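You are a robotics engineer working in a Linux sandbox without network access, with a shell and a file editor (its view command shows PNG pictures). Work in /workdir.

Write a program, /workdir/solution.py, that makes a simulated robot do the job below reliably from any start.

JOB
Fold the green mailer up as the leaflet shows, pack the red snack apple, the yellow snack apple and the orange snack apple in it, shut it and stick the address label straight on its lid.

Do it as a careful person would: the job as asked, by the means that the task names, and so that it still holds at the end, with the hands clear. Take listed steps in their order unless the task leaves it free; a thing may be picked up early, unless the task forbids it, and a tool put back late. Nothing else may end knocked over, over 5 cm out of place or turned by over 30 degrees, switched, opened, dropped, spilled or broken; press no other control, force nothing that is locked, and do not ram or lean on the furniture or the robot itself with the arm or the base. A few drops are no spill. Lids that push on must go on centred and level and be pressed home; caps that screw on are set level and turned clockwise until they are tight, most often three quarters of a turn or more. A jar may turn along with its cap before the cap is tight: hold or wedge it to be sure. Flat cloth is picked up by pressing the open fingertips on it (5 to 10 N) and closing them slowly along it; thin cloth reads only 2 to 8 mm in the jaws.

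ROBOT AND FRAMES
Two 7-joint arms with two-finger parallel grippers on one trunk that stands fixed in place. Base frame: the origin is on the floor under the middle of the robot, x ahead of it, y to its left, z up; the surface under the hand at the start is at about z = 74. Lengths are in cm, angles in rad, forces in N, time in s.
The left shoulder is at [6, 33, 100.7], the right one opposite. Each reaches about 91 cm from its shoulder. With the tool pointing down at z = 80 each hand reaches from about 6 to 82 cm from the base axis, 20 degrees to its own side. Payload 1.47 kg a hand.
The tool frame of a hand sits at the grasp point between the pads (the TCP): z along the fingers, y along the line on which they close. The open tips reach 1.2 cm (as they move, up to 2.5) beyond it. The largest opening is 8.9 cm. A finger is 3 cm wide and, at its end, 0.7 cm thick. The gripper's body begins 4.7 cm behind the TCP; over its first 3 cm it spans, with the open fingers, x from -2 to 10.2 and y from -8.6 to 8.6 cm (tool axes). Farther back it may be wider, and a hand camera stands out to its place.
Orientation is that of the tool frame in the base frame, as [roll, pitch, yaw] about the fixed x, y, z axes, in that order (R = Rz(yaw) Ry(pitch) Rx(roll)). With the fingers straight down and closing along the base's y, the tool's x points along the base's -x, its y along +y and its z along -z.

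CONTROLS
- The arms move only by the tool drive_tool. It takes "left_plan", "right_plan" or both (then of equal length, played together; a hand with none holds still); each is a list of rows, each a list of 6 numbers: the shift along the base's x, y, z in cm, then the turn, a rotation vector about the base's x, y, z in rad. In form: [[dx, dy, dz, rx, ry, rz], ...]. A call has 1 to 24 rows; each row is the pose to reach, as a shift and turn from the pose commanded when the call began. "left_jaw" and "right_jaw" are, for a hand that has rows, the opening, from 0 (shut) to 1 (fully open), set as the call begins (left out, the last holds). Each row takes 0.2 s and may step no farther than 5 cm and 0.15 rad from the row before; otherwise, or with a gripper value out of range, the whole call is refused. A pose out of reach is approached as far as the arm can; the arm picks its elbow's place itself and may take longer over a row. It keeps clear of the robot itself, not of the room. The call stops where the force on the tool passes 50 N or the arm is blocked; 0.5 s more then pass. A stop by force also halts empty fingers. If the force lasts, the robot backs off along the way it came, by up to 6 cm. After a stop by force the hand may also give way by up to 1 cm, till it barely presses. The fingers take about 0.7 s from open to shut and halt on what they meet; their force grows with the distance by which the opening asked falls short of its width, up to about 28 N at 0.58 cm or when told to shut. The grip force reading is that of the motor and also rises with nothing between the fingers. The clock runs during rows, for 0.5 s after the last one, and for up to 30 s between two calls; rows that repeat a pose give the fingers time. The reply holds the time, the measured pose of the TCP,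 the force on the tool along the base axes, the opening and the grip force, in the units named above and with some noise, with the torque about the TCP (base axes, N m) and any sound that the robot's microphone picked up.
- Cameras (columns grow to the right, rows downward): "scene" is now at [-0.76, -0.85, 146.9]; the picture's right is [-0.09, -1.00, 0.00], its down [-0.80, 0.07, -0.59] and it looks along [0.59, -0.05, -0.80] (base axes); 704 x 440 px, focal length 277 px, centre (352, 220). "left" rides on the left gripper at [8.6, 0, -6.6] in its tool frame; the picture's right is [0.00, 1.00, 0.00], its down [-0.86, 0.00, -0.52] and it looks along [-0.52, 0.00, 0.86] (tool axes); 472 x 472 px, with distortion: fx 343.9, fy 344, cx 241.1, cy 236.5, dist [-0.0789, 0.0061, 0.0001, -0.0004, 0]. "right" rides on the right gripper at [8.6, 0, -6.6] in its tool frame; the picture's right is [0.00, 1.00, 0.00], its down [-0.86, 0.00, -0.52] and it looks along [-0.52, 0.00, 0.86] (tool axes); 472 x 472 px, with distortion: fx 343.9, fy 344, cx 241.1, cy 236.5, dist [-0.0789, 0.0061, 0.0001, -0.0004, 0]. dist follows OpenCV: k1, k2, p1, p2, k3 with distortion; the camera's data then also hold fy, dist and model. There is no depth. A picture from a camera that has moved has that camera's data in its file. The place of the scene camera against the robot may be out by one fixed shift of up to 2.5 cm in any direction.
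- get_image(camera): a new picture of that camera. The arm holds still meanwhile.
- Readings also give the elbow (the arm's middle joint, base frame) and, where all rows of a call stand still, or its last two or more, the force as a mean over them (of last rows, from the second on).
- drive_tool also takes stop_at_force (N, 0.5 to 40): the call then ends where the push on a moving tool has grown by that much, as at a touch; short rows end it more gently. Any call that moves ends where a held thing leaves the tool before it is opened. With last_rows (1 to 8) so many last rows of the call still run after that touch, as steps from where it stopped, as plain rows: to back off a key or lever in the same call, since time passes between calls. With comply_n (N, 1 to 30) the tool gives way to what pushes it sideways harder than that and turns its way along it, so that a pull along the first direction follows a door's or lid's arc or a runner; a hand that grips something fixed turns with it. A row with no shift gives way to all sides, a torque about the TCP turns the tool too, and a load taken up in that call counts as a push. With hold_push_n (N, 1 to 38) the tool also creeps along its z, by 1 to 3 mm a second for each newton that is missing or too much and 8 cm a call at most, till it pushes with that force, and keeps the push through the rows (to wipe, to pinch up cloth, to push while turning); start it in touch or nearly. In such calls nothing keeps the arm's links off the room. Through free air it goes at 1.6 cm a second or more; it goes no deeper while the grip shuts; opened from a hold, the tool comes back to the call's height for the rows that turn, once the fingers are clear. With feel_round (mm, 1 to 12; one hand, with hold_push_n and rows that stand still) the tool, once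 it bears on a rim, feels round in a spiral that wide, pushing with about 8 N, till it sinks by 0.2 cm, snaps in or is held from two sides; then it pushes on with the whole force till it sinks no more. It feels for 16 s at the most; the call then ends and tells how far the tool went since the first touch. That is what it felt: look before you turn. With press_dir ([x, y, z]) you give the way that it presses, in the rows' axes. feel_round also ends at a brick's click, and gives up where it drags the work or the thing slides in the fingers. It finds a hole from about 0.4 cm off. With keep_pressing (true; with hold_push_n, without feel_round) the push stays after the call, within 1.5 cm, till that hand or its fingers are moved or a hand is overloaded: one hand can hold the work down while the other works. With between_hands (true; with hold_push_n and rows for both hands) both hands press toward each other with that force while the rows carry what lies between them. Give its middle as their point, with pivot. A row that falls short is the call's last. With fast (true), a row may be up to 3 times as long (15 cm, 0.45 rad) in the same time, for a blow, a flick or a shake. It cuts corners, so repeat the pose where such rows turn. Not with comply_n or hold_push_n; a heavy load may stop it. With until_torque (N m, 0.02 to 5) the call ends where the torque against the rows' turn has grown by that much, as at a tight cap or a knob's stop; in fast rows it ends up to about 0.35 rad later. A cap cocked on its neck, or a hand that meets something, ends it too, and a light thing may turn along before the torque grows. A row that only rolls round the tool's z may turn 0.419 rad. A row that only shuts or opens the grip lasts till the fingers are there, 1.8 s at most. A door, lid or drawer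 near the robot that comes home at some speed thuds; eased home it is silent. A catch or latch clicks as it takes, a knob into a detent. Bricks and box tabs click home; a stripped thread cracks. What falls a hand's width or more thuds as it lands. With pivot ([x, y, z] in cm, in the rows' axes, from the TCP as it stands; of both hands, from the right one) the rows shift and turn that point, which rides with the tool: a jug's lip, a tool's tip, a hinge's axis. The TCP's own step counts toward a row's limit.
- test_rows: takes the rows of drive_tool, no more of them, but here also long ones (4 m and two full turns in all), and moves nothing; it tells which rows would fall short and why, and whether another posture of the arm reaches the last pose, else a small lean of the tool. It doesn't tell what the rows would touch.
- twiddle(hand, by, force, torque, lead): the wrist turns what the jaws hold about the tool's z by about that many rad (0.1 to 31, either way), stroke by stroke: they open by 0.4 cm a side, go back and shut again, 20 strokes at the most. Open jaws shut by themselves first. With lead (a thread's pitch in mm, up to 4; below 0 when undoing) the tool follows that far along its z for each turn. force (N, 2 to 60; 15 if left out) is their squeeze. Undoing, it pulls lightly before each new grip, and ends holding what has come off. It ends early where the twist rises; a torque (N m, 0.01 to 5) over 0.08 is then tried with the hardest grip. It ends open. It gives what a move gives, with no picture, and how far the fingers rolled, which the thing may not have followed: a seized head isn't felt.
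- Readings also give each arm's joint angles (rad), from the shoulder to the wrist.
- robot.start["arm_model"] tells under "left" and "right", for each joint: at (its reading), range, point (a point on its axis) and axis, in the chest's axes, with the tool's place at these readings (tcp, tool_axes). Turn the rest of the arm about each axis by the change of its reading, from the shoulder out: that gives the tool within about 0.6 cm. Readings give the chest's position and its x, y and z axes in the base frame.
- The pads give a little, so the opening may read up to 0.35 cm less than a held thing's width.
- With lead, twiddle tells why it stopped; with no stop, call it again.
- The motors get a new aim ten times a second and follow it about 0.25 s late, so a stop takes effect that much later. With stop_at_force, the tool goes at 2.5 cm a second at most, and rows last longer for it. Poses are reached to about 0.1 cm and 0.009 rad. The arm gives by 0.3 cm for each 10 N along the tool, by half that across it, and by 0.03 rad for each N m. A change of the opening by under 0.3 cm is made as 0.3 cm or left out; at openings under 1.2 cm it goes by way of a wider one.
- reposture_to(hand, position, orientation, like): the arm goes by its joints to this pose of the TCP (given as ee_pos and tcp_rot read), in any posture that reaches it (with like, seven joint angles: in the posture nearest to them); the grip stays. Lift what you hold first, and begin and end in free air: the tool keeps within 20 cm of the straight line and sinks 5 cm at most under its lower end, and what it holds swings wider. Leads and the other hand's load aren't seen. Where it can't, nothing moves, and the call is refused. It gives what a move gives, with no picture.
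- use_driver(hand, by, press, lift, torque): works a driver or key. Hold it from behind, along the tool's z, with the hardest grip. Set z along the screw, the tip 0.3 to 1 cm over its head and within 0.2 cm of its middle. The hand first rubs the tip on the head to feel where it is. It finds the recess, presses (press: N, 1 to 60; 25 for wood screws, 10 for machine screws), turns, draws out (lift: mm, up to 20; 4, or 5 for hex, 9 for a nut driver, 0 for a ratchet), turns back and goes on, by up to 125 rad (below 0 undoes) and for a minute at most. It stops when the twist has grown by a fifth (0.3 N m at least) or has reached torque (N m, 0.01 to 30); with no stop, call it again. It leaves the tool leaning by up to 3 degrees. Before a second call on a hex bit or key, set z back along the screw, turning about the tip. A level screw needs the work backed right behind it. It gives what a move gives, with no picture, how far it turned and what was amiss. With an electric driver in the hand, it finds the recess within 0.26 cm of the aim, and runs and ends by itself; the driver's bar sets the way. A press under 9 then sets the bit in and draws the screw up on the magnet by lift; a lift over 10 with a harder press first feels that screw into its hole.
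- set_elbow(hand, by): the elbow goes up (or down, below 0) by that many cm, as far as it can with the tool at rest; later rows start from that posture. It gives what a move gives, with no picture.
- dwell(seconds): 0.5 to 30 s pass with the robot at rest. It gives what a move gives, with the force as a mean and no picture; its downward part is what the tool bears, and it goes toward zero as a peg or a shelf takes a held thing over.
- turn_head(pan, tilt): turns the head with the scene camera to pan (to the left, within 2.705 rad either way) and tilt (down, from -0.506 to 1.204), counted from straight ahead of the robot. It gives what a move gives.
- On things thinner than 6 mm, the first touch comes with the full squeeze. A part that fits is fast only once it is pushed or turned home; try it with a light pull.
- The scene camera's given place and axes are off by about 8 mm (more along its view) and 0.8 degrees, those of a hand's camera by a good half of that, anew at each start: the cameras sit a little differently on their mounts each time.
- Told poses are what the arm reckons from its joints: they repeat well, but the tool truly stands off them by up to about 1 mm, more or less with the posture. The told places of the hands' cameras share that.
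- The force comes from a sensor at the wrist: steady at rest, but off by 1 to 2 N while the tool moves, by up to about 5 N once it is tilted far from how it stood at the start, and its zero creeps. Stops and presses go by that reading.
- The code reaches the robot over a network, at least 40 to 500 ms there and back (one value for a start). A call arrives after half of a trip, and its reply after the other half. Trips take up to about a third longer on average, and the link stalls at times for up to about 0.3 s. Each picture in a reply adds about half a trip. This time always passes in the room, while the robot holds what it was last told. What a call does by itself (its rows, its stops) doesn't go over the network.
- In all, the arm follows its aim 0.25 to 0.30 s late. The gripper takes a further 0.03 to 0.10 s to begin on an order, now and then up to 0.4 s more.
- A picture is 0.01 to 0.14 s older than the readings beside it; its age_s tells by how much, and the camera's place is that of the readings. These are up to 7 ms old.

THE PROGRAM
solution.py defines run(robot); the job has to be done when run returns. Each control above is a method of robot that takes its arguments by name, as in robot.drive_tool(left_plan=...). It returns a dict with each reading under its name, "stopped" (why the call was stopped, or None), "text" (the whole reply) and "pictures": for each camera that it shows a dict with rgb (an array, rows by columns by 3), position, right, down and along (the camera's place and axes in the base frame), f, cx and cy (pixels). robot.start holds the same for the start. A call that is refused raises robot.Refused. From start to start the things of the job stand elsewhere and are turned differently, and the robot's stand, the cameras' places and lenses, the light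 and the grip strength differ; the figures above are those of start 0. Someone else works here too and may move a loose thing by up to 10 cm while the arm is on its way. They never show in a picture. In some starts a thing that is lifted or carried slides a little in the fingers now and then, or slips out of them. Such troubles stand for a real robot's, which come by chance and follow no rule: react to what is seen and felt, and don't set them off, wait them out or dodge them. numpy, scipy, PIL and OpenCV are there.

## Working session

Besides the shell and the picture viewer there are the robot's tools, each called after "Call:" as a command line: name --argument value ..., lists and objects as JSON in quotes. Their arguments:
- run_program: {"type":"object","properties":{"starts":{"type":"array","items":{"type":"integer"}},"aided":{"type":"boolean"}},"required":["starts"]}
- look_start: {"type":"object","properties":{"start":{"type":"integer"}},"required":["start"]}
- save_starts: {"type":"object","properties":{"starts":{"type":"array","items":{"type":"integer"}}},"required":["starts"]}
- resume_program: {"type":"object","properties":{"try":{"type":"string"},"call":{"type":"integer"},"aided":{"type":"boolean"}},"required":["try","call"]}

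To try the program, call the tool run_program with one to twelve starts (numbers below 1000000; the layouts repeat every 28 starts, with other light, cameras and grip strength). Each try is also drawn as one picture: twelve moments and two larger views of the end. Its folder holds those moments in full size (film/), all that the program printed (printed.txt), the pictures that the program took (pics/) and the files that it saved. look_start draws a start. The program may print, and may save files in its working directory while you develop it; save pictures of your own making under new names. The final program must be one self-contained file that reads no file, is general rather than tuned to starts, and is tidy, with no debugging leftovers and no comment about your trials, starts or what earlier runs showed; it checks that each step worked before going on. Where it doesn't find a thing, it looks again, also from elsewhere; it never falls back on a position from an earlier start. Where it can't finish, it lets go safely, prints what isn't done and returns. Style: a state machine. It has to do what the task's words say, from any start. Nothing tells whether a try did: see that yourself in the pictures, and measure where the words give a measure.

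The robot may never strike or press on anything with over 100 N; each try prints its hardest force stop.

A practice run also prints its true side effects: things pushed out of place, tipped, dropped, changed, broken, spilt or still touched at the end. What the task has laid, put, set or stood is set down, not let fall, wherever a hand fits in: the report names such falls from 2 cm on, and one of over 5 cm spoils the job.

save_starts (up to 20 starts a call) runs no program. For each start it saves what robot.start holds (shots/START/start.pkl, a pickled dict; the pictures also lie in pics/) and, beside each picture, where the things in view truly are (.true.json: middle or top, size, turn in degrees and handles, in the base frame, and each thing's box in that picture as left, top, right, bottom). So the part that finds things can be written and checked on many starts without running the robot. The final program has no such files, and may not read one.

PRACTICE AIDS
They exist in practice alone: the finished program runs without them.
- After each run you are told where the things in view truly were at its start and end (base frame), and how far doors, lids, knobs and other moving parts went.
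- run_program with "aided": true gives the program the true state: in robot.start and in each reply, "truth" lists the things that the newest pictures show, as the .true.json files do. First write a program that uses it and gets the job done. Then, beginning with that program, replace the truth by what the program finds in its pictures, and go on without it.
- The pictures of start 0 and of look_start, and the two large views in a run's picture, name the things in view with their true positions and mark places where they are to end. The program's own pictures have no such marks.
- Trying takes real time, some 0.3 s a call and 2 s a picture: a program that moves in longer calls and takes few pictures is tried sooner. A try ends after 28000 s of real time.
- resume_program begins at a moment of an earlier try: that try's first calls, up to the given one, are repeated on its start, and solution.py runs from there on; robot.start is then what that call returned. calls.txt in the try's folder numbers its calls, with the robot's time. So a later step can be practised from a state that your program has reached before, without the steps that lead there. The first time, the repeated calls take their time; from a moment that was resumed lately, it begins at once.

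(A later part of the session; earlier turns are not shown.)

```bash
cd /workdir; cat src/b_sight.py
```

```text
# ---------------------------------------------------------------- seeing

class View:
    """One picture with its camera, and the kinds of colour in it."""

    def __init__(self, camera, picture):
        self.camera = camera
        self.position = np.array(picture['position'], float)
        self.axes = np.column_stack([picture[key] for key in ('right', 'down', 'along')])
        self.focal = vec(picture['f'], picture.get('fy', picture['f']))
        self.centre = vec(picture['cx'], picture['cy']) - 0.5
        self.dist = np.array(picture.get('dist', np.zeros(5)), float)
        rgb = cv2.GaussianBlur(np.asarray(picture['rgb'], np.float32), (0, 0), 0.7) + 4
        self.shape = rgb.shape[:2]
        lowest = rgb.min(axis=2)
        grey = lowest > 0.72 * rgb.max(axis=2)
        white = np.median(rgb[grey & (lowest >= np.percentile(lowest[grey], 60))], axis=0)
        red, green, blue = np.moveaxis(rgb / white, 2, 0)
        low, high = np.minimum(np.minimum(red, green), blue), np.maximum(np.maximum(red, green), blue)
        self.level = red
        self.colours = {
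            'card': (green > 1.22 * red) & (blue > 0.58 * green) & (blue < 1.03 * green) & (green > 0.09),
            'pale': (low > 0.45) & (low > 0.76 * high),
            'dark': (high < 0.55) & (green < 1.22 * red) & (blue > 0.9 * green) & (red < 1.25 * green),
            'fruit': (red > 1.55 * blue) & (red > 1.1 * green) & (red > 0.3)}

    def card(self):
        """Where the card shows, without specks and without the leaflet's small drawings of it."""
        _, labels, stats, _ = cv2.connectedComponentsWithStats(self.colours['card'].astype(np.uint8))
        return self.colours['card'] & (stats[:, 4] > 300)[labels]

    def place(self, mounts):
        """The camera's place and axes, corrected for how it sits on its mount."""
        error = np.array([mounts[self.camera, i] for i in range(6)])
        return self.position + self.axes @ error[:3], self.axes @ spin(error[3:])

    def project(self, points, mounts):
        position, R = self.place(mounts)
        local = (points - position) @ R
        flat = local[..., :2] / np.maximum(local[..., 2:], 0.5)
        r = np.minimum((flat ** 2).sum(axis=-1, keepdims=True), 2.0)
        k1, k2, _, _, k3 = self.dist
        return self.centre + self.focal * flat * (1 + r * (k1 + r * (k2 + r * k3)))

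    def rays(self, pixels, mounts):
        position, R = self.place(mounts)
        flat = cv2.undistortPoints(((pixels - self.centre) / self.focal).reshape(-1, 1, 2), np.eye(3),
                                   self.dist * vec(1, 1, 0, 0, 1)).reshape(-1, 2)
        rays = np.c_[flat, np.ones(len(flat))] @ R.T
        return position, rays / np.linalg.norm(rays, axis=1, keepdims=True)

    def chart(self, colour, points, mounts):
        """Whether each of a grid of points shows that colour."""
        return sample(self.colours[colour], self.project(points, mounts)) > 0.5


def sample(image, pixels):
    pixels = np.clip(pixels, -9, 9999).astype(np.float32)
    return cv2.remap(image.astype(np.float32), pixels[..., 0], pixels[..., 1], cv2.INTER_LINEAR)


def grid(xs, ys, z):
    x, y = np.meshgrid(xs, ys, indexing='ij')
    return np.stack([x, y, np.full(x.shape, float(z))], axis=-1)


def mirrored(half):
    return half + [(-x, y) for x, y in half[::-1]]


def rectangle(x0, x1, y0, y1):
    return [(x0, y0), (x1, y0), (x1, y1), (x0, y1)]


class Sheet:
    """Flat panels joined by hinges. A state gives its x, y and yaw and each hinge's angle."""

    def __init__(self, panels, height, thickness, colour):
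        self.panels, self.height, self.thickness, self.colour = panels, height, thickness, colour
        self.corners, self.rims = [], []
        for _, _, _, outline in panels.values():
            corners = np.c_[outline, np.zeros(len(outline))]
            rims = []
            for start, end in zip(corners, np.roll(corners, -1, axis=0)):
                count = max(1, round(norm(end - start) / 0.8))
                rims += [(start + (end - start) * (i + 0.5) / count, unit(end - start)) for i in range(count)]
            self.corners.append(corners)
            self.rims.append(np.array(rims))

    def frames(self, state):
        frames = {None: (rot(UP, state['yaw']), vec(state['x'], state['y'], state.get('z', self.height)))}
        for name, (parent, hinge, outward, _) in self.panels.items():
            R, shift = frames[parent]
            turn, hinge = rot(np.cross(outward, UP), state.get(name, 0)), vec(*hinge, 0)
            frames[name] = R @ turn, shift + R @ (hinge - turn @ hinge)
        return [frames[name] for name in self.panels]

    def rim(self, state):
        """Points along the panels' edges on both faces, and the edges' directions."""
        frames = self.frames(state)
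        points = np.concatenate([rims[:, 0] @ R.T + shift + self.thickness / 2 * vec(-1, 1)[:, None, None] * R[:, 2]
                                 for (R, shift), rims in zip(frames, self.rims)], axis=1)
        return points, np.concatenate([rims[:, 1] @ R.T for (R, _), rims in zip(frames, self.rims)])

    def surface(self, state):
        """Points on the panels' edges and in their middles."""
        return np.concatenate([np.r_[rims[::2, 0], corners.mean(axis=0, keepdims=True)] @ R.T + shift
                               for (R, shift), rims, corners in zip(self.frames(state), self.rims, self.corners)])

    def silhouette(self, state, view):
        mask = np.zeros(view.shape, np.uint8)
        for (R, shift), corners in zip(self.frames(state), self.corners):
            slab = corners @ R.T + shift + self.thickness / 2 * vec(-1, 1)[:, None, None] * R[:, 2]
            pixels = np.clip(view.project(slab.reshape(-1, 3), state), -2000, 2000)
            cv2.fillConvexPoly(mask, cv2.convexHull((pixels * 8).round().astype(np.int32)), 1, shift=3)
        return mask > 0

    def edges(self, state, view, background, reach):
        """Looks across the silhouette for the sheet's edge. Gives which rim points were met and where."""
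        faces, directions = self.rim(state)
        pixels = view.project(faces, state)
        along = view.project(faces[0] + 0.1 * directions, state) - pixels[0]
        across = along[:, ::-1] * vec(1, -1) / (np.linalg.norm(along, axis=1, keepdims=True) + 1e-9)
        normals, index = np.r_[across, -across], np.tile(np.arange(len(across)), 2)
        face = (((pixels[1] - pixels[0])[index] * normals).sum(axis=1) > 0).astype(int)
        start = pixels[face, index]
        covered = sample(self.silhouette(state, view), start[:, None] + normals[:, None] * vec(-2, 2, 4, 6)[:, None])
        keep = (covered[:, 0] > 0.5) & (covered[:, 1:].max(axis=1) < 0.3)
        if not keep.any():
            return np.zeros(0, int), np.zeros(0, int), np.zeros((0, 2)), np.zeros((0, 2))
        face, index, start, normals = face[keep], index[keep], start[keep], normals[keep]
        offsets = np.arange(-reach - 3, reach + 3.1, 0.5)
        lines = start[:, None] + normals[:, None] * offsets[:, None]
        level = sample(view.level, lines)
        valid = (sample(view.colours[self.colour], lines)[:, :-12] > 0.6) & (
            sample(view.colours[background], lines)[:, 12:] > 0.6)
        slope = np.abs(level[:, 7:-5] - level[:, 5:-7])
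        best = (slope * valid / (1 + (offsets[6:-6] / (1.5 * reach)) ** 2)).argmax(axis=1)
        rows, near = np.arange(len(best))[:, None], np.clip(best[:, None] + np.arange(-2, 3), 0, slope.shape[1] - 1)
        weights = slope[rows, near] ** 3 + 1e-12
        found = start + normals * ((offsets[6:-6][near] * weights).sum(axis=1) / weights.sum(axis=1))[:, None]
        met = (valid & (slope > 0.04))[rows[:, 0], best]
        return face[met], index[met], found[met], normals[met]

    def fit(self, state, spreads, views, background='pale', reaches=(14, 8, 4, 3)):
        """Adjusts the values named in spreads to the pictures. Also tells how many rim points agree."""
        names, scale = list(spreads), np.array(list(spreads.values()), float)
        first, change = np.array([state[name] for name in names], float), np.zeros(len(names))

        def adjusted(change):
            return {**state, **dict(zip(names, first + change * scale))}

        def misses(change):
            trial = adjusted(change)
            faces = self.rim(trial)[0]
            return np.concatenate([((view.project(faces[face, index], trial) - found) * normals).sum(axis=1)
                                   for view, (face, index, found, normals) in zip(views, edges)])

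        for reach in reaches:
            edges = [self.edges(adjusted(change), view, background, reach) for view in views]
            miss = misses(change)
            slopes = np.column_stack([misses(change + 0.01 * step) - miss for step in np.eye(len(names))]) / 0.01
            step = np.zeros(len(names))
            for width in np.geomspace(reach, reach / 4, 6):
                weights = 0.3 / (1 + ((miss + slopes @ step) / width) ** 2) ** 2
                step = -np.linalg.solve(slopes.T * weights @ slopes + np.eye(len(names)),
                                        slopes.T * weights @ miss + change)
            change = change + step
        return adjusted(change), int((np.abs(misses(change)) < 1.5).sum())


def mailer_panels():
    """The die-cut blank (X along the box, Y toward its lid): parent, hinge point, way outward, outline."""
    panels = {
        'base': (None, (0, 0), X, rectangle(-10.33, 10.33, -5.9, 5.9)),
        'front': ('base', (0, -5.9), -Y, rectangle(-10, 10, -12.8, -5.9)),
        'back': ('base', (0, 5.9), Y, rectangle(-10, 10, 5.9, 12.78)),
        'lid': ('back', (0, 12.78), Y, rectangle(-9.2, 9.2, 12.78, 24.27)),
        'tuck': ('lid', (0, 24.27), Y, mirrored([(8.7, 24.27), (8.7, 28.6), (8.4, 29.6), (7.7, 30.3), (6.7, 30.6)]))}
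    ear = [(10, 6.1), (15.35, 6.5), (15.35, 11), (13, 12.33), (10, 12.55)]
    wing = [(9.2, 13.05), (11.1, 13.65), (13.2, 15.4), (15.1, 17.9), (15.1, 21.45), (9.2, 23.55)]
    for side in (1, -1):
        for name, parent, hinge, outline in (
                ('outer', 'base', 10.33, rectangle(10.33, 17.23, -5.95, 5.95)),
                ('top', ('outer', side), 17.23, rectangle(17.23, 17.91, -5.95, 5.95)),
                ('inner', ('top', side), 17.91, [(17.91, -5.6), (24.55, -5.25), (24.55, 5.25), (17.91, 5.6)]),
                ('front ear', 'front', 10, [(x, -y) for x, y in ear]),
                ('back ear', 'back', 10, ear),
                ('wing', 'lid', 9.2, wing)):
            panels[name, side] = (parent, (side * hinge, 0), side * X, [(side * x, y) for x, y in outline])
    return panels


MAILER = Sheet(mailer_panels(), TABLE + 0.15, 0.3, 'card')
FEEDER_TOP = 7.5
LABEL = Sheet({'held': (None, (0, 0), X, rectangle(-5, -1.67, -5, -1.67)),
               'droop': ('held', (0, -1.67), Y, rectangle(-5, -1.67, -1.67, 5)),
               'sag': ('droop', (-1.67, 0), X, rectangle(-1.67, 5, -5, 5))}, TABLE + FEEDER_TOP, 0.02, 'pale')
FEEDER = Sheet({'block': (None, (0, 0), X, rectangle(-6, 6, -2, 8.3))}, TABLE + 3.7, 7.4, 'dark')
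APPLE = 2.65


def place_of(state):
    return {key: state[key] for key in ('x', 'y', 'yaw')}


def frame_of(state):
    return Frame(state['x'], state['y'], state['yaw'])


def placed(state, frame):
    return {**state, 'x': frame.x, 'y': frame.y, 'yaw': frame.yaw}


def grown(mask, cells):
    disc = cv2.getStructuringElement(cv2.MORPH_ELLIPSE, (2 * cells + 1, 2 * cells + 1))
    return cv2.dilate(mask.astype(np.uint8), disc) > 0


def largest_patch(mask):
    _, labels, stats, _ = cv2.connectedComponentsWithStats(mask.astype(np.uint8))
    return labels == 1 + stats[1:, 4].argmax() if len(stats) > 1 else mask


def best_match(picture, pattern_at):
    """Slides and turns a pattern over a chart. Gives the score, the cell and the angle of the best place."""
    best = (-np.inf, None, None)
    for yaw in range(-180, 180, 4):
        scores = cv2.filter2D(picture.astype(np.float32), -1, pattern_at(yaw), borderType=cv2.BORDER_CONSTANT)
        if scores.max() > best[0]:
            best = (scores.max(), np.unravel_index(scores.argmax(), scores.shape), yaw)
    return best


def stamp(outlines, yaw, half, cell):
    """Outlines turned by yaw and drawn about the middle of a small chart."""
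    size = round(half / cell)
    chart = np.zeros((2 * size + 1, 2 * size + 1), np.uint8)
    for outline in outlines:
        cells = np.array(outline)[:, :2] @ rot(UP, yaw)[:2, :2].T / cell + size
        cv2.fillPoly(chart, [(cells[:, ::-1] * 8).round().astype(np.int32)], 1, shift=3)
    return chart.astype(np.float32)


def spot_blank(view, mounts):
    """The rough place of the flat blank anywhere on the table, or None."""
    points = grid(np.arange(10, 110), np.arange(-70, 60), TABLE)
    chart = view.chart('card', points, mounts) - 0.5 * view.chart('pale', points, mounts)
    score, cell, yaw = best_match(chart, lambda yaw: stamp(MAILER.corners, yaw, 33, 1))
    return {'x': points[cell][0], 'y': points[cell][1], 'yaw': yaw} if score > 500 else None


def spot_label(view, mounts):
    """The rough place of the label on its dark feeder, or None."""
    points = grid(np.arange(22, 95, 0.5), np.arange(-25, 70, 0.5), TABLE + FEEDER_TOP)
    dark, pale = view.chart('dark', points, mounts), view.chart('pale', points, mounts)

    def pattern(yaw):
        paper = stamp([rectangle(-4.6, 4.6, -5, 4.6)], yaw, 12, 0.5)
        block = stamp([rectangle(-5.8, 5.8, -1.5, 8)], yaw, 12, 0.5) * (
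            1 - stamp([rectangle(-4.9, 4.9, -5, 5)], yaw, 12, 0.5))
        return block / block.sum() - paper / paper.sum()

    score, cell, yaw = best_match(dark.astype(float) - pale, pattern)
    trials = [LABEL.fit({**mounts, 'x': points[cell][0], 'y': points[cell][1], 'yaw': (yaw + turn) % 360 - 180},
                        {'x': 1, 'y': 1, 'yaw': 6}, [view], 'dark', (6, 4, 3))[0] for turn in (0, 90, 180, 270)]

    def likeness(state):
        block = FEEDER.silhouette(state, view) & ~LABEL.silhouette(state, view)
        return view.colours['dark'][block].sum() - view.colours['pale'][block].sum()

    return place_of(max(trials, key=likeness)) if score > 0.9 else None


def spot_apples(view, mounts):
    """The middles of the apples that stand on the table, from their round outlines."""
    mask = cv2.morphologyEx(view.colours['fruit'].astype(np.uint8), cv2.MORPH_OPEN, np.ones((3, 3), np.uint8))
    height, apples = TABLE + APPLE, []
    for contour in cv2.findContours(mask, cv2.RETR_EXTERNAL, cv2.CHAIN_APPROX_NONE)[0]:
        blob = cv2.drawContours(np.zeros_like(mask), [contour], 0, 1, -1)
        depth = cv2.distanceTransform(np.pad(blob, 1), cv2.DIST_L2, 5)[1:-1, 1:-1]
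        eye, rim = view.rays(contour[:, 0].astype(float), mounts)
        while depth.max() > 4:
            row, column = np.unravel_index(depth.argmax(), depth.shape)
            ray = view.rays(vec(column, row), mounts)[1][0]
            distance = (height - eye[2]) / min(ray[2], -0.05)
            radius = APPLE * view.focal[0] / distance
            if not 0.65 * radius < depth.max() < 1.5 * radius:
                break
            cv2.circle(depth, (int(column), int(row)), round(1.25 * radius), 0, -1)
            fit = least_squares(lambda xy: np.linalg.norm(np.cross(rim, vec(*xy, height) - eye), axis=1) - APPLE,
                                (eye + distance * ray)[:2], loss='cauchy', f_scale=0.25)
            if (np.abs(fit.fun) < 0.45).sum() > 2.2 * radius and 20 < fit.x[0] < 100 and abs(fit.x[1]) < 75:
                apples.append(fit.x)
    return apples


class Room:
    """What stays where it is: the table's edges, the wall on its right, the leaflet and the label feeder."""

    CELL, BLUR, WALL_GAP = 0.25, 1.5, 7
    POINTS = grid(np.arange(15, 115, CELL), np.arange(-95, 95, CELL), TABLE)

    def __init__(self, view, state, feeder, apples):
        self.feeder = frame_of(feeder)
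        xs, ys = self.POINTS[:, 0, 0], self.POINTS[0, :, 1]
        pixels = view.project(self.POINTS, state)
        level = cv2.GaussianBlur(view.level, (0, 0), 0.8)
        plain = view.colours['pale'] & (np.hypot(*np.gradient(level)) < 0.02 * level)
        covered = sample(grown(MAILER.silhouette(state, view) | FEEDER.silhouette({**state, **feeder}, view), 5),
                         pixels) > 0.5
        for apple in apples:
            covered |= np.linalg.norm(self.POINTS[..., :2] - apple, axis=-1) < 7
        plain = sample(plain, pixels) > 0.5
        top = largest_patch(grown(~grown(~(plain | covered), 4), 4))
        bare = grown(top & plain, 6) & view.chart('pale', self.POINTS, state)
        columns = np.flatnonzero((top & plain).sum(axis=0) > 60)
        front = xs[bare[:, columns].argmax(axis=0)]
        if len(columns) < 200:
            raise Trouble('the table top is not in sight')
        self.line = vec(0, np.percentile(front, 35))
        for width in (3, 1.5, 0.7):
            near = np.abs(front - self.edge(ys[columns])) < width
            self.line = np.polyfit(ys[columns][near], front[near], 1)
        depth = self.POINTS[..., 0] - self.edge(self.POINTS[..., 1])
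        self.right = float(np.median(ys[bare[(xs > self.edge(0) + 12) & (xs < self.edge(0) + 36)].argmax(axis=1)]))
        clutter = ~top & (depth > 25) & (depth < 64) & (ys > self.right + 3) & (ys < ys[columns[-1]] - 10)
        leaflet = np.zeros(top.shape, np.uint8)
        cells = cv2.findNonZero(largest_patch(grown(~grown(~clutter, 8), 8)).astype(np.uint8))
        if cells is not None:
            cv2.fillConvexPoly(leaflet, cv2.convexHull(cells), 1)
        leaflet = np.maximum.accumulate(leaflet)
        outside, inside = (cv2.distanceTransform(mask, cv2.DIST_L2, 5) for mask in (1 - leaflet, leaflet))
        self.to_leaflet = self.CELL * (outside - inside) + self.BLUR

    def edge(self, y):
        """The x of the table's front edge."""
        return np.polyval(self.line, y)

    def clearance(self, points):
        """How near the points come to the feeder, the wall or the leaflet, which leans back."""
        beyond = np.abs(self.feeder.local(points) - vec(0, 3.15, 0)) - vec(6, 5.15, FEEDER_TOP)
        height = points[:, 2:] - TABLE
        cells = ((points[:, :2] - height * vec(0.35, 0) - self.POINTS[0, 0, :2]) / self.CELL).astype(int)
        cells = np.clip(cells, 0, np.array(self.to_leaflet.shape) - 1)
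        return min(np.linalg.norm(np.maximum(beyond, 0), axis=1).min(), self.to_leaflet[tuple(cells.T)].min(),
                   points[:, 1].min() - self.right + self.WALL_GAP)


class Eyes:
    """The cameras, and what they have shown of the mailer."""

    CAMERAS = {'scene': 1.0, 'left': 0.6, 'right': 0.6}

    def __init__(self, robot):
        self.robot, self.views = robot, []
        self.state = dict.fromkeys([*MAILER.panels, *itertools.product(self.CAMERAS, range(6))], 0.0)

    @property
    def box(self):
        return frame_of(self.state)

    def view(self, camera):
        return View(camera, self.robot.get_image(camera=camera)['pictures'][camera])

    def calibrate(self, views):
        """Finds the flat blank and the errors of the cameras' mounts together."""
        spreads = {'x': 3, 'y': 3, 'yaw': 5}
        for camera, scale in self.CAMERAS.items():
            spreads.update({(camera, i): scale * spread for i, spread in enumerate((0.6, 0.6, 1.2) + 3 * (0.014,))})
        state, count = MAILER.fit(self.state, spreads, views, reaches=(30, 20, 14, 8, 4, 3, 3))
        if min(MAILER.fit(state, {'x': 0.01}, [view], reaches=(3,))[1] for view in views) < 35:
            raise Trouble('the pictures of the blank do not agree')
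        self.state = state

    def stray(self, state):
        """The share of the card near the mailer in the scene picture that lies outside its outline."""
        distance = cv2.distanceTransform(np.uint8(~MAILER.silhouette(state, self.views[0])), cv2.DIST_L2, 3)
        near = distance[self.views[0].card & (distance < 50)]
        return (near > 3).sum() / max(len(near), 1)

    def track(self, arms, loose=(), shapes=({},)):
        """Looks with the head and these arms. Finds the mailer's place, the likeliest shape and the loose hinges."""
        self.views = [self.view(camera) for camera in ('scene', *(arm.name for arm in arms))]
        spreads = {'x': 1.5, 'y': 1.5, 'yaw': 4, **dict.fromkeys(loose, 6)}

        def fitted(state):
            state = MAILER.fit(state, spreads, self.views, reaches=(14, 8))[0]
            for hinge in loose:
                trials = {turn: {**state, hinge: state[hinge] + turn} for turn in range(-18, 19, 3)}
                state = trials[min(trials, key=lambda turn: self.mismatch(trials[turn]) + 0.0006 * abs(turn))]
            return MAILER.fit(state, spreads, self.views, reaches=(8, 4, 3))

        def likeliest(state):
            fits = [fitted({**state, **shape}) for shape in shapes]
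            return min(fits, key=lambda fit: self.mismatch(fit[0]) - 0.004 * (fit is fits[0]))

        state, count = likeliest(self.state)
        if count < 50 or self.stray(state) > 0.04:
            trials = [MAILER.fit({**state, 'x': self.box.x + dx, 'y': self.box.y + dy, 'yaw': self.box.yaw + turn},
                                 {'x': 5, 'y': 5, 'yaw': 12}, self.views[:1], reaches=(20, 14, 8))[0]
                      for dx, dy, turn in itertools.product((-7, 0, 7), (-7, 0, 7), (-20, 0, 20))]
            state, count = likeliest(min([state, *trials], key=self.mismatch))
        if count < 50 or self.stray(state) > 0.15:
            raise Trouble('the mailer does not look as expected')
        self.state = state
        return self.box

    def mismatch(self, state):
        """How many pixels of the last pictures speak against a state, as a share of the mailer's own."""
        total = 0
        for view in self.views:
            drawn = MAILER.silhouette(state, view)
            total += ((drawn & view.colours['pale']).sum() + (view.card & ~drawn).sum()) / max(view.card.sum(), 2000)
        return total
```

```bash
cd /workdir; cat src/c_moves.py
```

```text
# ---------------------------------------------------------------- the moves
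# They are written for the right hand in the mailer's frame, and mirrored for the left.

FRONT_HINGE, BACK_HINGE, LID_HINGE = vec(0, -5.9, 0.15), vec(0, 5.9, 0.15), vec(0, 5.9, 7.03)
WALL, LID = 6.88, 11.49


def ray(degrees, end=1):
    """The direction of the back wall, or of the front wall (end -1), raised by that angle."""
    return vec(0, end * cos(degrees), sin(degrees))


def lid_axes(opening):
    """The directions along the lid from its hinge and out of its top."""
    return ray(opening, -1), ray(opening + 90, -1)


def lookout(hand, box):
    """Beside the box and above it, with the camera on it."""
    hand.travel(box.side(hand.side).tip((18, -3, 17), -UP, X), gap=0)


# The flat blank slides between two shut fingers set into opposite notches of its outline.

NOTCHES = {'wing': (vec(12.9, 13.2), vec(2.4, 0.6)),
           'tuck': (vec(10.3, 25.05), vec(1.3, 1.0)),
           'flap': (vec(17.1, -6.75), vec(1.3, -1.3))}
CAGES = [(('wing', 1), ('wing', -1)), (('tuck', 1), ('flap', -1)), (('tuck', -1), ('flap', 1))]
Finger = collections.namedtuple('Finger', 'arm notch side camera')


def in_notch(finger, blank, out=0.0, height=0.0):
    F, (seat, way_out) = blank.side(finger.side), NOTCHES[finger.notch]
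    away = (F.point(*seat, 0) - finger.arm.shoulder)[:2]
    lean = np.clip((norm(away) - 68) / 0.42, 0, 14) * (finger.notch == 'wing') * (unit(away) @ F.R[:2, 1] > 0.7)
    return F.tip((*(seat + out * way_out), height + 0.05 + 0.7 * sin(lean)), (0, sin(lean), -cos(lean)),
                 finger.camera * X)


def together(bot, fingers, way, step=3.0, **options):
    """Moves both fingers through a list of (blank, out, height)."""
    return bot.play({finger.arm: finger.arm.line(*[in_notch(finger, *place) for place in way], step=step)
                     for finger in fingers}, **options)


def poise_at_notches(bot, fingers, blank):
    bot.travel({finger.arm: finger.arm.free_route(in_notch(finger, blank, 0.8, 9), gap=0) for finger in fingers}, 0)


def steer_blank(bot, fingers, way):
    together(bot, fingers, [(way[0], 0.8, 2)])
    if together(bot, fingers, [(way[0], 0.8, 0.15)], step=0.4, stop_at_force=8):
        raise Trouble('a finger met something beside the blank')
    together(bot, fingers, [(way[0], 0.7, -0.25), (way[0], 0, -0.25)], step=0.4)
    together(bot, fingers, [(frame, 0, -0.25) for frame in way[1:]], step=5)
    together(bot, fingers, [(way[-1], 0.2, -0.1), (way[-1], 0.8, 0.1)], step=0.7)
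    together(bot, fingers, [(way[-1], 0.8, 9)])


# The back wall: tipping the blank over the table's edge lifts its far end for a finger to get under.

def under_tuck(F, angle, gap, x=6.0, radius=22.0):
    tilt, lean = np.interp(angle, (6, 30, 80, 120), (25, 0, 0, -30)), np.interp(angle, (20, 85), (-15, 25))
    along, normal = ray(min(angle, 100)), ray(min(angle, 100) + 90)
    fingers = (-X * cos(lean) - along * sin(lean)) * cos(tilt) - normal * sin(tilt)
    point = BACK_HINGE + x * X + (radius + (x - 6) * sin(lean)) * ray(angle) - 0.15 * normal
    return F.tip(point, fingers, along, gap, -normal)


def poise_at_tuck(hand, helper, blank):
    F = blank.side(hand.side)
    hand.travel(under_tuck(F, 6, OPEN, 14) + 12 * UP, gap=OPEN)
    helper.travel(F.tip((-7, -13.3, 8), -UP, -Y), gap=0)


def get_under_tuck(hand, helper, blank, overhang):
    F = blank.side(hand.side)
    hand.move(under_tuck(F, 6, OPEN, 14))
    helper.move(F.tip((-7, -13.3, 0.6), -UP, -Y))
    helper.move(F.tip((-7, -13.3, 0.3 - (overhang - 0.8) * sin(15.5)), -UP, -Y), step=0.3)
    hand.move(under_tuck(F, 6, OPEN))
    helper.move(F.tip((-7, -13.3, 1.5), -UP, -Y), step=0.5)
    helper.move(F.tip((-7, -13.3, 4), -UP, -Y))


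def sweep_back_wall(hand, helper, blank):
    F = blank.side(hand.side)
    pin = F.touch((-8, -3, 0.3), UP, (0, 0.6, -0.79), -Y)
    helper.travel(pin + 3 * UP)
    helper.press(pin, 17)
    hand.move(*[under_tuck(F, angle, OPEN) for angle in range(10, 41, 5)])
    hand.move(*[under_tuck(F, angle, 5) for angle in range(45, 130, 4)], gap=5)
    hand.move(*[under_tuck(F, angle, 5) for angle in range(124, 60, -7)], under_tuck(F, 58, 5, 13, 25),
              under_tuck(F, 62, 5, 20, 25))
    helper.move(pin + 3 * UP, pin + F.along(-4, 0, 10))


# The front wall overhangs the table's edge. It is folded nearly flat, as it springs back by half.

def pin_base(helper, blank, y, force):
    F = blank.side(helper.side)
    pin = F.touch((0, y, 0.3), UP, (-0.8, 0, -1), X)
    if helper.aim and norm(helper.aim.p - pin.p) < 5:
        helper.move(helper.aim + 1.5 * UP)
    else:
        helper.travel(pin + 9 * UP, F.point(16, 2, 20), gap=0)
    helper.press(pin, force)


def on_front_wall(angle):
    return FRONT_HINGE + 3.2 * X + 5.4 * ray(angle, -1) + 0.15 * ray(angle - 90, -1)


def raise_front_wall(hand, blank):
    F, fingers = blank.side(hand.side), vec(0, sin(18), -cos(18))

    def ramp(*point):
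        return F.tip(vec(*point) - 1.5 * axes(fingers, Y)[:, 0], fingers, Y)

    hand.travel(ramp(3.2, -13.5, 9), gap=0)
    hand.move(ramp(3.2, -13.5, -3), ramp(3.2, -12.55, -3))
    hand.move(ramp(3.2, -11.4, 0.6), ramp(3.2, -10, 3), *[ramp(*on_front_wall(angle)) for angle in range(55, 110, 6)],
              step=0.7)
    hand.move(*[ramp(*on_front_wall(angle)) for angle in (95, 75, 55)], ramp(3.2, -12.5, 6.5), step=1.5)


def over_front_wall(F, angle):
    return F.touch(on_front_wall(angle) - 0.7 * Y, UP, (-0.55, 0, -1), X)


def poise_at_front_wall(hand, blank):
    hand.travel(over_front_wall(blank.side(hand.side), 50) + blank.along(0, -3.5, 4), gap=0)


def fold_front_wall(hand, helper, blank):
    F = blank.side(hand.side)
    over, idle = functools.partial(over_front_wall, F), hand.force[2]
    hand.move(over(50) + F.along(0, -3, 0), *[over(angle) for angle in (*range(50, 171, 5), 173)], step=1)
    hand.bear(idle + 26)
    hand.move(*[over(angle) for angle in range(166, 59, -10)], over(55) + F.along(0, -1, 6), step=1.5)
    helper.move(helper.aim + 3 * UP, helper.aim + F.along(-6, -2, 12), helper.aim + F.along(-16, -5, 16))


# From now on one hand holds the mailer by a corner of its lid while the other works.

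def lid_grip(hand, box, back, lid):
    along = ray(back + lid)
    return box.side(hand.side).tip(BACK_HINGE + WALL * ray(back) + 7 * X + 9.9 * along,
                                   -X * sin(72) - along * cos(72), along)


def poise_at_lid(hand, box, back, lid):
    hand.travel(lid_grip(hand, box, back, lid).back(11) + 2 * UP, gap=7)


def grip_lid(hand, box, back, lid):
    grip = lid_grip(hand, box, back, lid)
    hand.move(grip.back(7), grip)
    hand.grip(0)


def leave_lid(hand):
    hand.grip(4)
    hand.move(hand.aim.back(9), hand.aim.back(13) + 3 * UP)


def stand_back_wall(holder, box, back, lid):
    """Brings the back wall upright, presses the base down and keeps the lid out of the side flap's way."""
    idle = holder.force[2]
    holder.move(*[lid_grip(holder, box, back + share * (89 - back), lid + share * (8 - lid))
                  for share in np.linspace(0, 1, 7)[1:]], step=1.5)
    holder.bear(idle + 10)
    hinge = box.point(*(BACK_HINGE + WALL * ray(89)))
    holder.move(holder.aim.turned(hinge, rot(box.along(1, 0, 0), -6)), turn=0.04)


def low(F, *point):
    """The shut fingers reaching in from the side."""
    return F.tip(point, (-sin(53), 0.12, -cos(53)), -Y)


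def on_flap(F, hinge, along, outward, fingers, off):
    """The side of the shut fingertips against the outer face of a panel."""
    R = axes(fingers, -Y)
    half = 1.5 * abs(R[:, 0] @ outward) + 0.7 * abs(R[:, 1] @ outward)
    return F.tip(hinge + along + (0.15 + half + off) * outward, fingers, -Y)


def on_ear(F, end, wall, ear, off=0.0):
    normal = ray(wall + 90, end)
    rise = np.interp(ear, (0, 45), (3.2, 3.8)) if end > 0 else 2.0
    skew = 0.0 if end > 0 else np.interp(ear, (40, 130), (0, -0.15))
    return on_flap(F, vec(10, 5.9 * end, 0.15) + rise * ray(wall, end), 3.8 * (X * cos(ear) + normal * sin(ear)),
                   X * sin(ear) - normal * cos(ear), vec(-sin(53), skew, -cos(53)), off)


def flatten(hand, pose_at, squeeze):
    """Folds an ear or a wing flat against its panel, so that it springs back to a right angle."""
    hand.move(*[pose_at(angle) for angle in (*range(0, 166, 15), 177)], step=1.4)
    hand.move(pose_at(180, -squeeze), step=0.4, stop_at_force=5)
    hand.move(*[pose_at(angle) for angle in (165, 140, 115, 90, 70)])


def fold_ears(hand, box, back):
    F = box.side(hand.side)
    hand.travel(low(F, 17, -13, 12), gap=0)
    hand.move(low(F, 13, -12.8, 2.2), low(F, 13.2, -9, 2.2))
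    flatten(hand, functools.partial(on_ear, F, -1, 90), 0.6)
    hand.move(low(F, 18, -1, 6), low(F, 18.5, 11.5, 4.5), low(F, 13.6, 11.2, 1.4))
    flatten(hand, functools.partial(on_ear, F, 1, back), 0.3)
    hand.move(low(F, 19, 2, 8), low(F, 20, -2, 14))


def nudge_front_wall(hand, box, angle):
    F = box.side(hand.side)
    hand.travel(low(F, 14, -11, 12), gap=0)
    hand.move(low(F, 7, -10.5, 5.5))
    hand.move(low(F, 7, -7.55 - 5.35 * sin(90 - angle), 5.5), step=0.6)
    hand.move(low(F, 7, -10.5, 5.5), low(F, 15, -11, 14))


def raise_side(hand, holder, box, station, back, lid):
    """Gets under the side flap while the holder lifts the box, and curls it over the ears."""
    F, grip = box.side(hand.side), lid_grip(holder, station, back, lid)
    hand.travel(low(F, 26.5, 0, 11), gap=0)
    holder.move(grip + 4 * UP, step=1.5)
    hand.move(low(F, 26.5, 0, 1), low(F, 23.6, 0, 1))
    holder.move(grip, step=1.5)
    stand_back_wall(holder, station, back, lid)
    arc = [(10.75 + radius * cos(angle), 0.15 + radius * sin(angle)) for radius, angle in (
        (12.9, 15), (12.8, 27), (12.4, 38), (12, 50), (12, 62), (12, 74), (12, 83), (12, 88.5))]
    hand.move(*[low(F, x, -1, z) for x, z in arc + [(10, 12.2), (8.3, 11.6), (6.5, 9.9), (5.7, 8.3)]], step=1.4)
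    hand.move(low(F, 5.7, -1, 6.3), step=1, stop_at_force=15)
    hand.move(low(F, 6.5, -1.5, 11), low(F, 11, -1.5, 15), low(F, 18, -1.5, 17))


def latch_side(hand, box):
    """Rolls the side flap down inside the box with one finger and squeezes the double wall home."""
    F = box.side(hand.side)

    def straddle(x, z, gap):
        return F.tip((x, -1, z), -UP, -Y, gap, -X)

    hand.travel(straddle(18, 17, 6.5), gap=6.5)
    hand.move(straddle(16, 10.5, 6.5), straddle(12, 9.8, 6.5))
    hand.move(*[straddle(x, z, 6.5) for x, z in ((9.2, 9.4), (7.2, 8.2), (6.1, 6.4), (6, 5.3))], step=1)
    for gap, z in ((5.5, 4.4), (4.7, 3.4), (4.0, 2.2), (3.8, 0.9)):
        hand.move(straddle(10.7 - gap, z, gap), gap=gap, step=0.7)
    for gap in (3.0, 2.3, 1.6):
        hand.move(straddle(10.6 - gap, 0.9, gap), gap=gap)
    hand.move(straddle(10, 0.9, 0), gap=0)
    thickness = hand.gap
    hand.grip(4)
    hand.move(hand.aim + 10 * UP, hand.aim + F.along(8, -3, 16))
    return thickness


# The apples.

SLOTS = [(-4.4, 2.0, 0.0), (3.8, 2.0, 0.0), (-0.3, -1.9, 0.6)]


def around_apple(centre, R, off=0.0):
    return Pose(centre + R[:, 2] * (0.9 - tip_reach(2 * APPLE)) + off * R[:, 0], R)


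def apple_grips(arm, apple, tool, off=0.0, leans=(0, 10, 20, 30)):
    """Poses round an apple on the table, with the tool's tilt kept as far as may be."""
    centre = vec(*apple, TABLE + APPLE)
    away = centre - arm.shoulder
    twist = math.degrees(math.atan2(-away[1], -away[0]) - math.atan2(tool[1, 0], tool[0, 0]))
    for lean, heading in itertools.product(leans, (*range(60, 301, 30), 30, 330)):
        yield around_apple(centre, rot(np.cross(away, UP), lean) @ rot(UP, twist - arm.side * heading) @ tool, off)


def take_apple(hand, grip):
    hand.move(grip.back(6))
    if hand.move(grip, step=0.5, stop_at_force=7):
        raise Trouble('a finger came down on the apple')
    hand.grip(0)
    hand.move(grip + 1.5 * UP, grip + 11 * UP)


def set_apple_down(hand, put, start, play):
    """Lowers the apple till it stands, and opens the jaws by that much play."""
    hand.move(put.back(start))
    hand.move(put.back(1), put + -0.3 * UP, step=0.4, stop_at_force=4)
    if hand.pose.p[2] > put.p[2] + 2:
        hand.move(put.back(9))
        raise Trouble('something is under the apple')
    hand.grip(min(OPEN, hand.gap + play))
    hand.move(put.back(7.5))


def slot_pose(box, slot):
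    x, y, off = slot
    R = axes(box.along(0.05 * x, 0.17 if y > 0 else 0.06, -1), box.along(0, -1, 0))
    return around_apple(box.point(x, y, APPLE + 0.3), R, off)


def over_slot(box, slot):
    return Pose(box.point(slot[0], -5, 14), slot_pose(box, slot).R)


# The lid: its wings, its tuck flap and its own hinge are creased first.

def on_wing(F, angle, off=0.0):
    fingers = vec(-sin(60), np.interp(angle, (40, 130), (0, 0.15)), -cos(60))
    along = np.interp(angle, (0, 90, 180), (4.8, 4.0, 4.8)) * vec(cos(angle), -sin(angle), 0)
    return on_flap(F, LID_HINGE + vec(9.2, 0, 5.8), along, vec(sin(angle), cos(angle), 0), fingers, off)


def fold_wing(hand, box):
    F = box.side(hand.side)
    hand.travel(on_wing(F, 0, 2) + F.along(6, 0, 3), gap=0)
    hand.move(on_wing(F, 0, 2), on_wing(F, 0, 0.5))
    flatten(hand, functools.partial(on_wing, F), 0.3)
    hand.move(on_wing(F, 70) + F.along(5, 0, 2))


def wing_grip(F, opening, x=6.2, gap=0.6, behind=0.0):
    along, normal = lid_axes(opening)
    return F.tip(LID_HINGE + x * X + 8 * along + (0.15 + behind) * normal, -X * sin(80) - along * cos(80), -along,
                 gap, normal)


def grip_wing(hand, box):
    """Pinches the folded wing flat against the upright lid."""
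    F = box.side(hand.side)
    hand.travel(wing_grip(F, 90, 15, 5.4, 0.8) + 2 * UP, gap=5.4)
    hand.move(wing_grip(F, 90, 11, 5.4, 0.8), wing_grip(F, 90, 6.2, 5.4, 0.8), step=1.3)
    for gap in (4.2, 3.0, 1.8):
        hand.move(wing_grip(F, 90, 6.2, gap, 0.3), gap=gap)
    hand.move(wing_grip(F, 90), gap=0)


def fold_tuck(hand, box):
    F = box.side(hand.side)

    def on_tuck(angle, off=0.0):
        along, normal = lid_axes(90 - angle)
        point = LID_HINGE + vec(3.5, 0, LID) + np.interp(angle, (0, 60), (5.0, 4.6)) * along + (0.15 + off) * normal
        return F.touch(point, normal, (-sin(45), -0.1, -cos(45)), Y)

    hand.travel(on_tuck(0, 2) + F.along(3, 0, 5), F.point(17, 3, 27))
    hand.move(on_tuck(0, 2), on_tuck(0, 0.5))
    hand.move(*[on_tuck(angle) for angle in (*range(0, 91, 15), 103, 115)], step=1.4)
    hand.move(*[on_tuck(angle) for angle in (90, 65, 40)], on_tuck(40) + F.along(12, 0, 4))


def crease_lid(hand, box):
    F = box.side(hand.side)
    hand.move(*[wing_grip(F, opening) for opening in (*range(80, 29, -10), 40, 50, 60)], step=1.2)
    for gap in (1.8, 3.0, 4.0):
        hand.move(wing_grip(F, 60, 6.2, gap, 0.4), gap=gap)
    hand.move(wing_grip(F, 60, 14, 4.0, 0.4), wing_grip(F, 60, 18, 4.0, 0.4) + 5 * UP, step=2)


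def shut_lid(hand, helper, box):
    """One finger bears on the lid and the other steers the tuck flap in, while the helper backs the box."""
    F, gap = box.side(hand.side), 7.0

    def backstop(off):
        return box.side(helper.side).touch((1, 6.15 + off, 5.4), Y, (-0.8, -0.35, -0.5), Y)

    def on_tuck(opening, tuck, radius):
        along, normal = lid_axes(opening - tuck)
        return LID_HINGE + LID * lid_axes(opening)[0] + radius * along + 0.15 * normal

    def cap(opening, tuck, sink=0.0):
        far, near = [(on_tuck(opening, tuck, radius) + gap * Y - LID_HINGE) @ lid_axes(opening)[1] - 0.15
                     for radius in (5.6, 4.6)]
        radius = min(4.6, 5.6 + far / (near - far)) if tuck > 80 else 4.6
        return F.tip(on_tuck(opening, tuck, radius) + X - sink * UP, -UP, X, gap, -Y)

    def thumb(opening, sink):
        return F.tip(LID_HINGE + X + 4.6 * lid_axes(opening)[0] + (0.17 - sink) * UP, -UP, X, 8.5, Y)

    helper.travel(backstop(4) + F.along(-5, 0, 9), gap=0)
    helper.move(backstop(2), backstop(0))
    hand.travel(cap(62, 50) + 5 * UP, F.point(16, -2, 24), gap=gap)
    hand.move(cap(62, 50), cap(55, 62), cap(47, 70), cap(42, 82), cap(41, 94), cap(41, 105), cap(38, 114, 0.1), step=1.2)
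    hand.move(cap(32, 113, 0.3), cap(25, 109, 0.5), cap(19, 105, 0.6), step=0.7)
    hand.move(thumb(17, 0.5), gap=8.5, step=0.3)
    hand.move(thumb(9, 0.5), thumb(2, 0.5), step=0.3)
    hand.move(hand.aim + 2.5 * UP, F.tip((1, -3.8, 10.5), -UP, X, 8.5, Y))
    hand.move(F.tip((1, -3.8, 6.3), -UP, X, 8.5, Y), step=0.3, stop_at_force=8)
    hand.move(hand.aim + 4 * UP, hand.aim + F.along(6, 0, 10))
    helper.move(backstop(3) + F.along(-3, 0, 8), backstop(3) + F.along(-12, -3, 12))


# The label is peeled off by a front corner and rolled onto the lid from its far edge.

LID_TOP = 7.2
Pinch = collections.namedtuple('Pinch', 'heading camera')
PINCHES = [Pinch(55, 1), Pinch(65, 1), Pinch(45, 1), Pinch(75, 1), Pinch(55, -1), Pinch(45, -1), Pinch(35, 1)]


def label_grip(label, pinch, bend=30):
    along = ray(-bend)
    point = vec(-2.7, -1.7, FEEDER_TOP) - (1.3 + 1.5 * sin(pinch.heading)) * along
    return label.tip(point, X * sin(pinch.heading) + along * cos(pinch.heading),
                     pinch.camera * (X * cos(pinch.heading) - along * sin(pinch.heading)))


def poise_at_label(hand, label, pinch):
    hand.travel(label_grip(label, pinch) + label.along(-2, -6, 8), gap=4.4)


def peel_label(hand, label, pinch):
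    grip = label_grip(label, pinch)
    hand.move(grip + label.along(-1, -4, 2.5), grip + label.along(0, -3, 1.2))
    hand.move(grip, step=1)
    hand.grip(0)
    hand.move(grip + label.along(1.5, 1, 2.5), step=0.35, stop_at_force=20)
    hand.move(grip + label.along(2, 0, 13))


def label_spot(box):
    return Frame(*box.point(2, 0.15, 0)[:2], box.yaw)


def label_over(spot, pinch, swing, bend):
    return label_grip(spot, pinch, bend) + spot.along(0, 7.5 * (1 - cos(swing)), 7.5 * sin(swing) - 0.15)


def lay_label(hand, helper, spot, pinch):
    def dab(x, y):
        helper.move(spot.tip((x, y, LID_TOP + 0.7), -UP, X), step=2)
        helper.move(spot.tip((x, y, LID_TOP - 1), -UP, X), step=0.25, stop_at_force=3)

    hand.travel(label_over(spot, pinch, 36, 18) + 6 * UP)
    hand.move(label_over(spot, pinch, 36, 18) + 1.5 * UP)
    hand.move(*[label_over(spot, pinch, *step) for step in ((36, 18), (30, 20), (22, 24), (14, 28), (7, 33), (1, 36))],
              step=0.4)
    helper.travel(spot.tip((3.3, 3.3, LID_TOP + 5), -UP, X), gap=0)
    dab(3.3, 3.3)
    hand.grip(1.6)
    hand.move(hand.aim + spot.along(-2, -2.5, 1.2), step=0.8)
    hand.move(hand.aim + spot.along(-10, -3, 12))
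    for x, y in ((0, 3.3), (-3.3, 3.3), (-3.3, 0), (0, 0), (3.3, 0), (3.3, -3.3), (0, -3.3), (-3.3, -3.3)):
        helper.move(helper.aim + 0.9 * UP)
        dab(x, y)
    helper.move(helper.aim + 3 * UP, helper.aim + spot.along(10, 0, 14))
```

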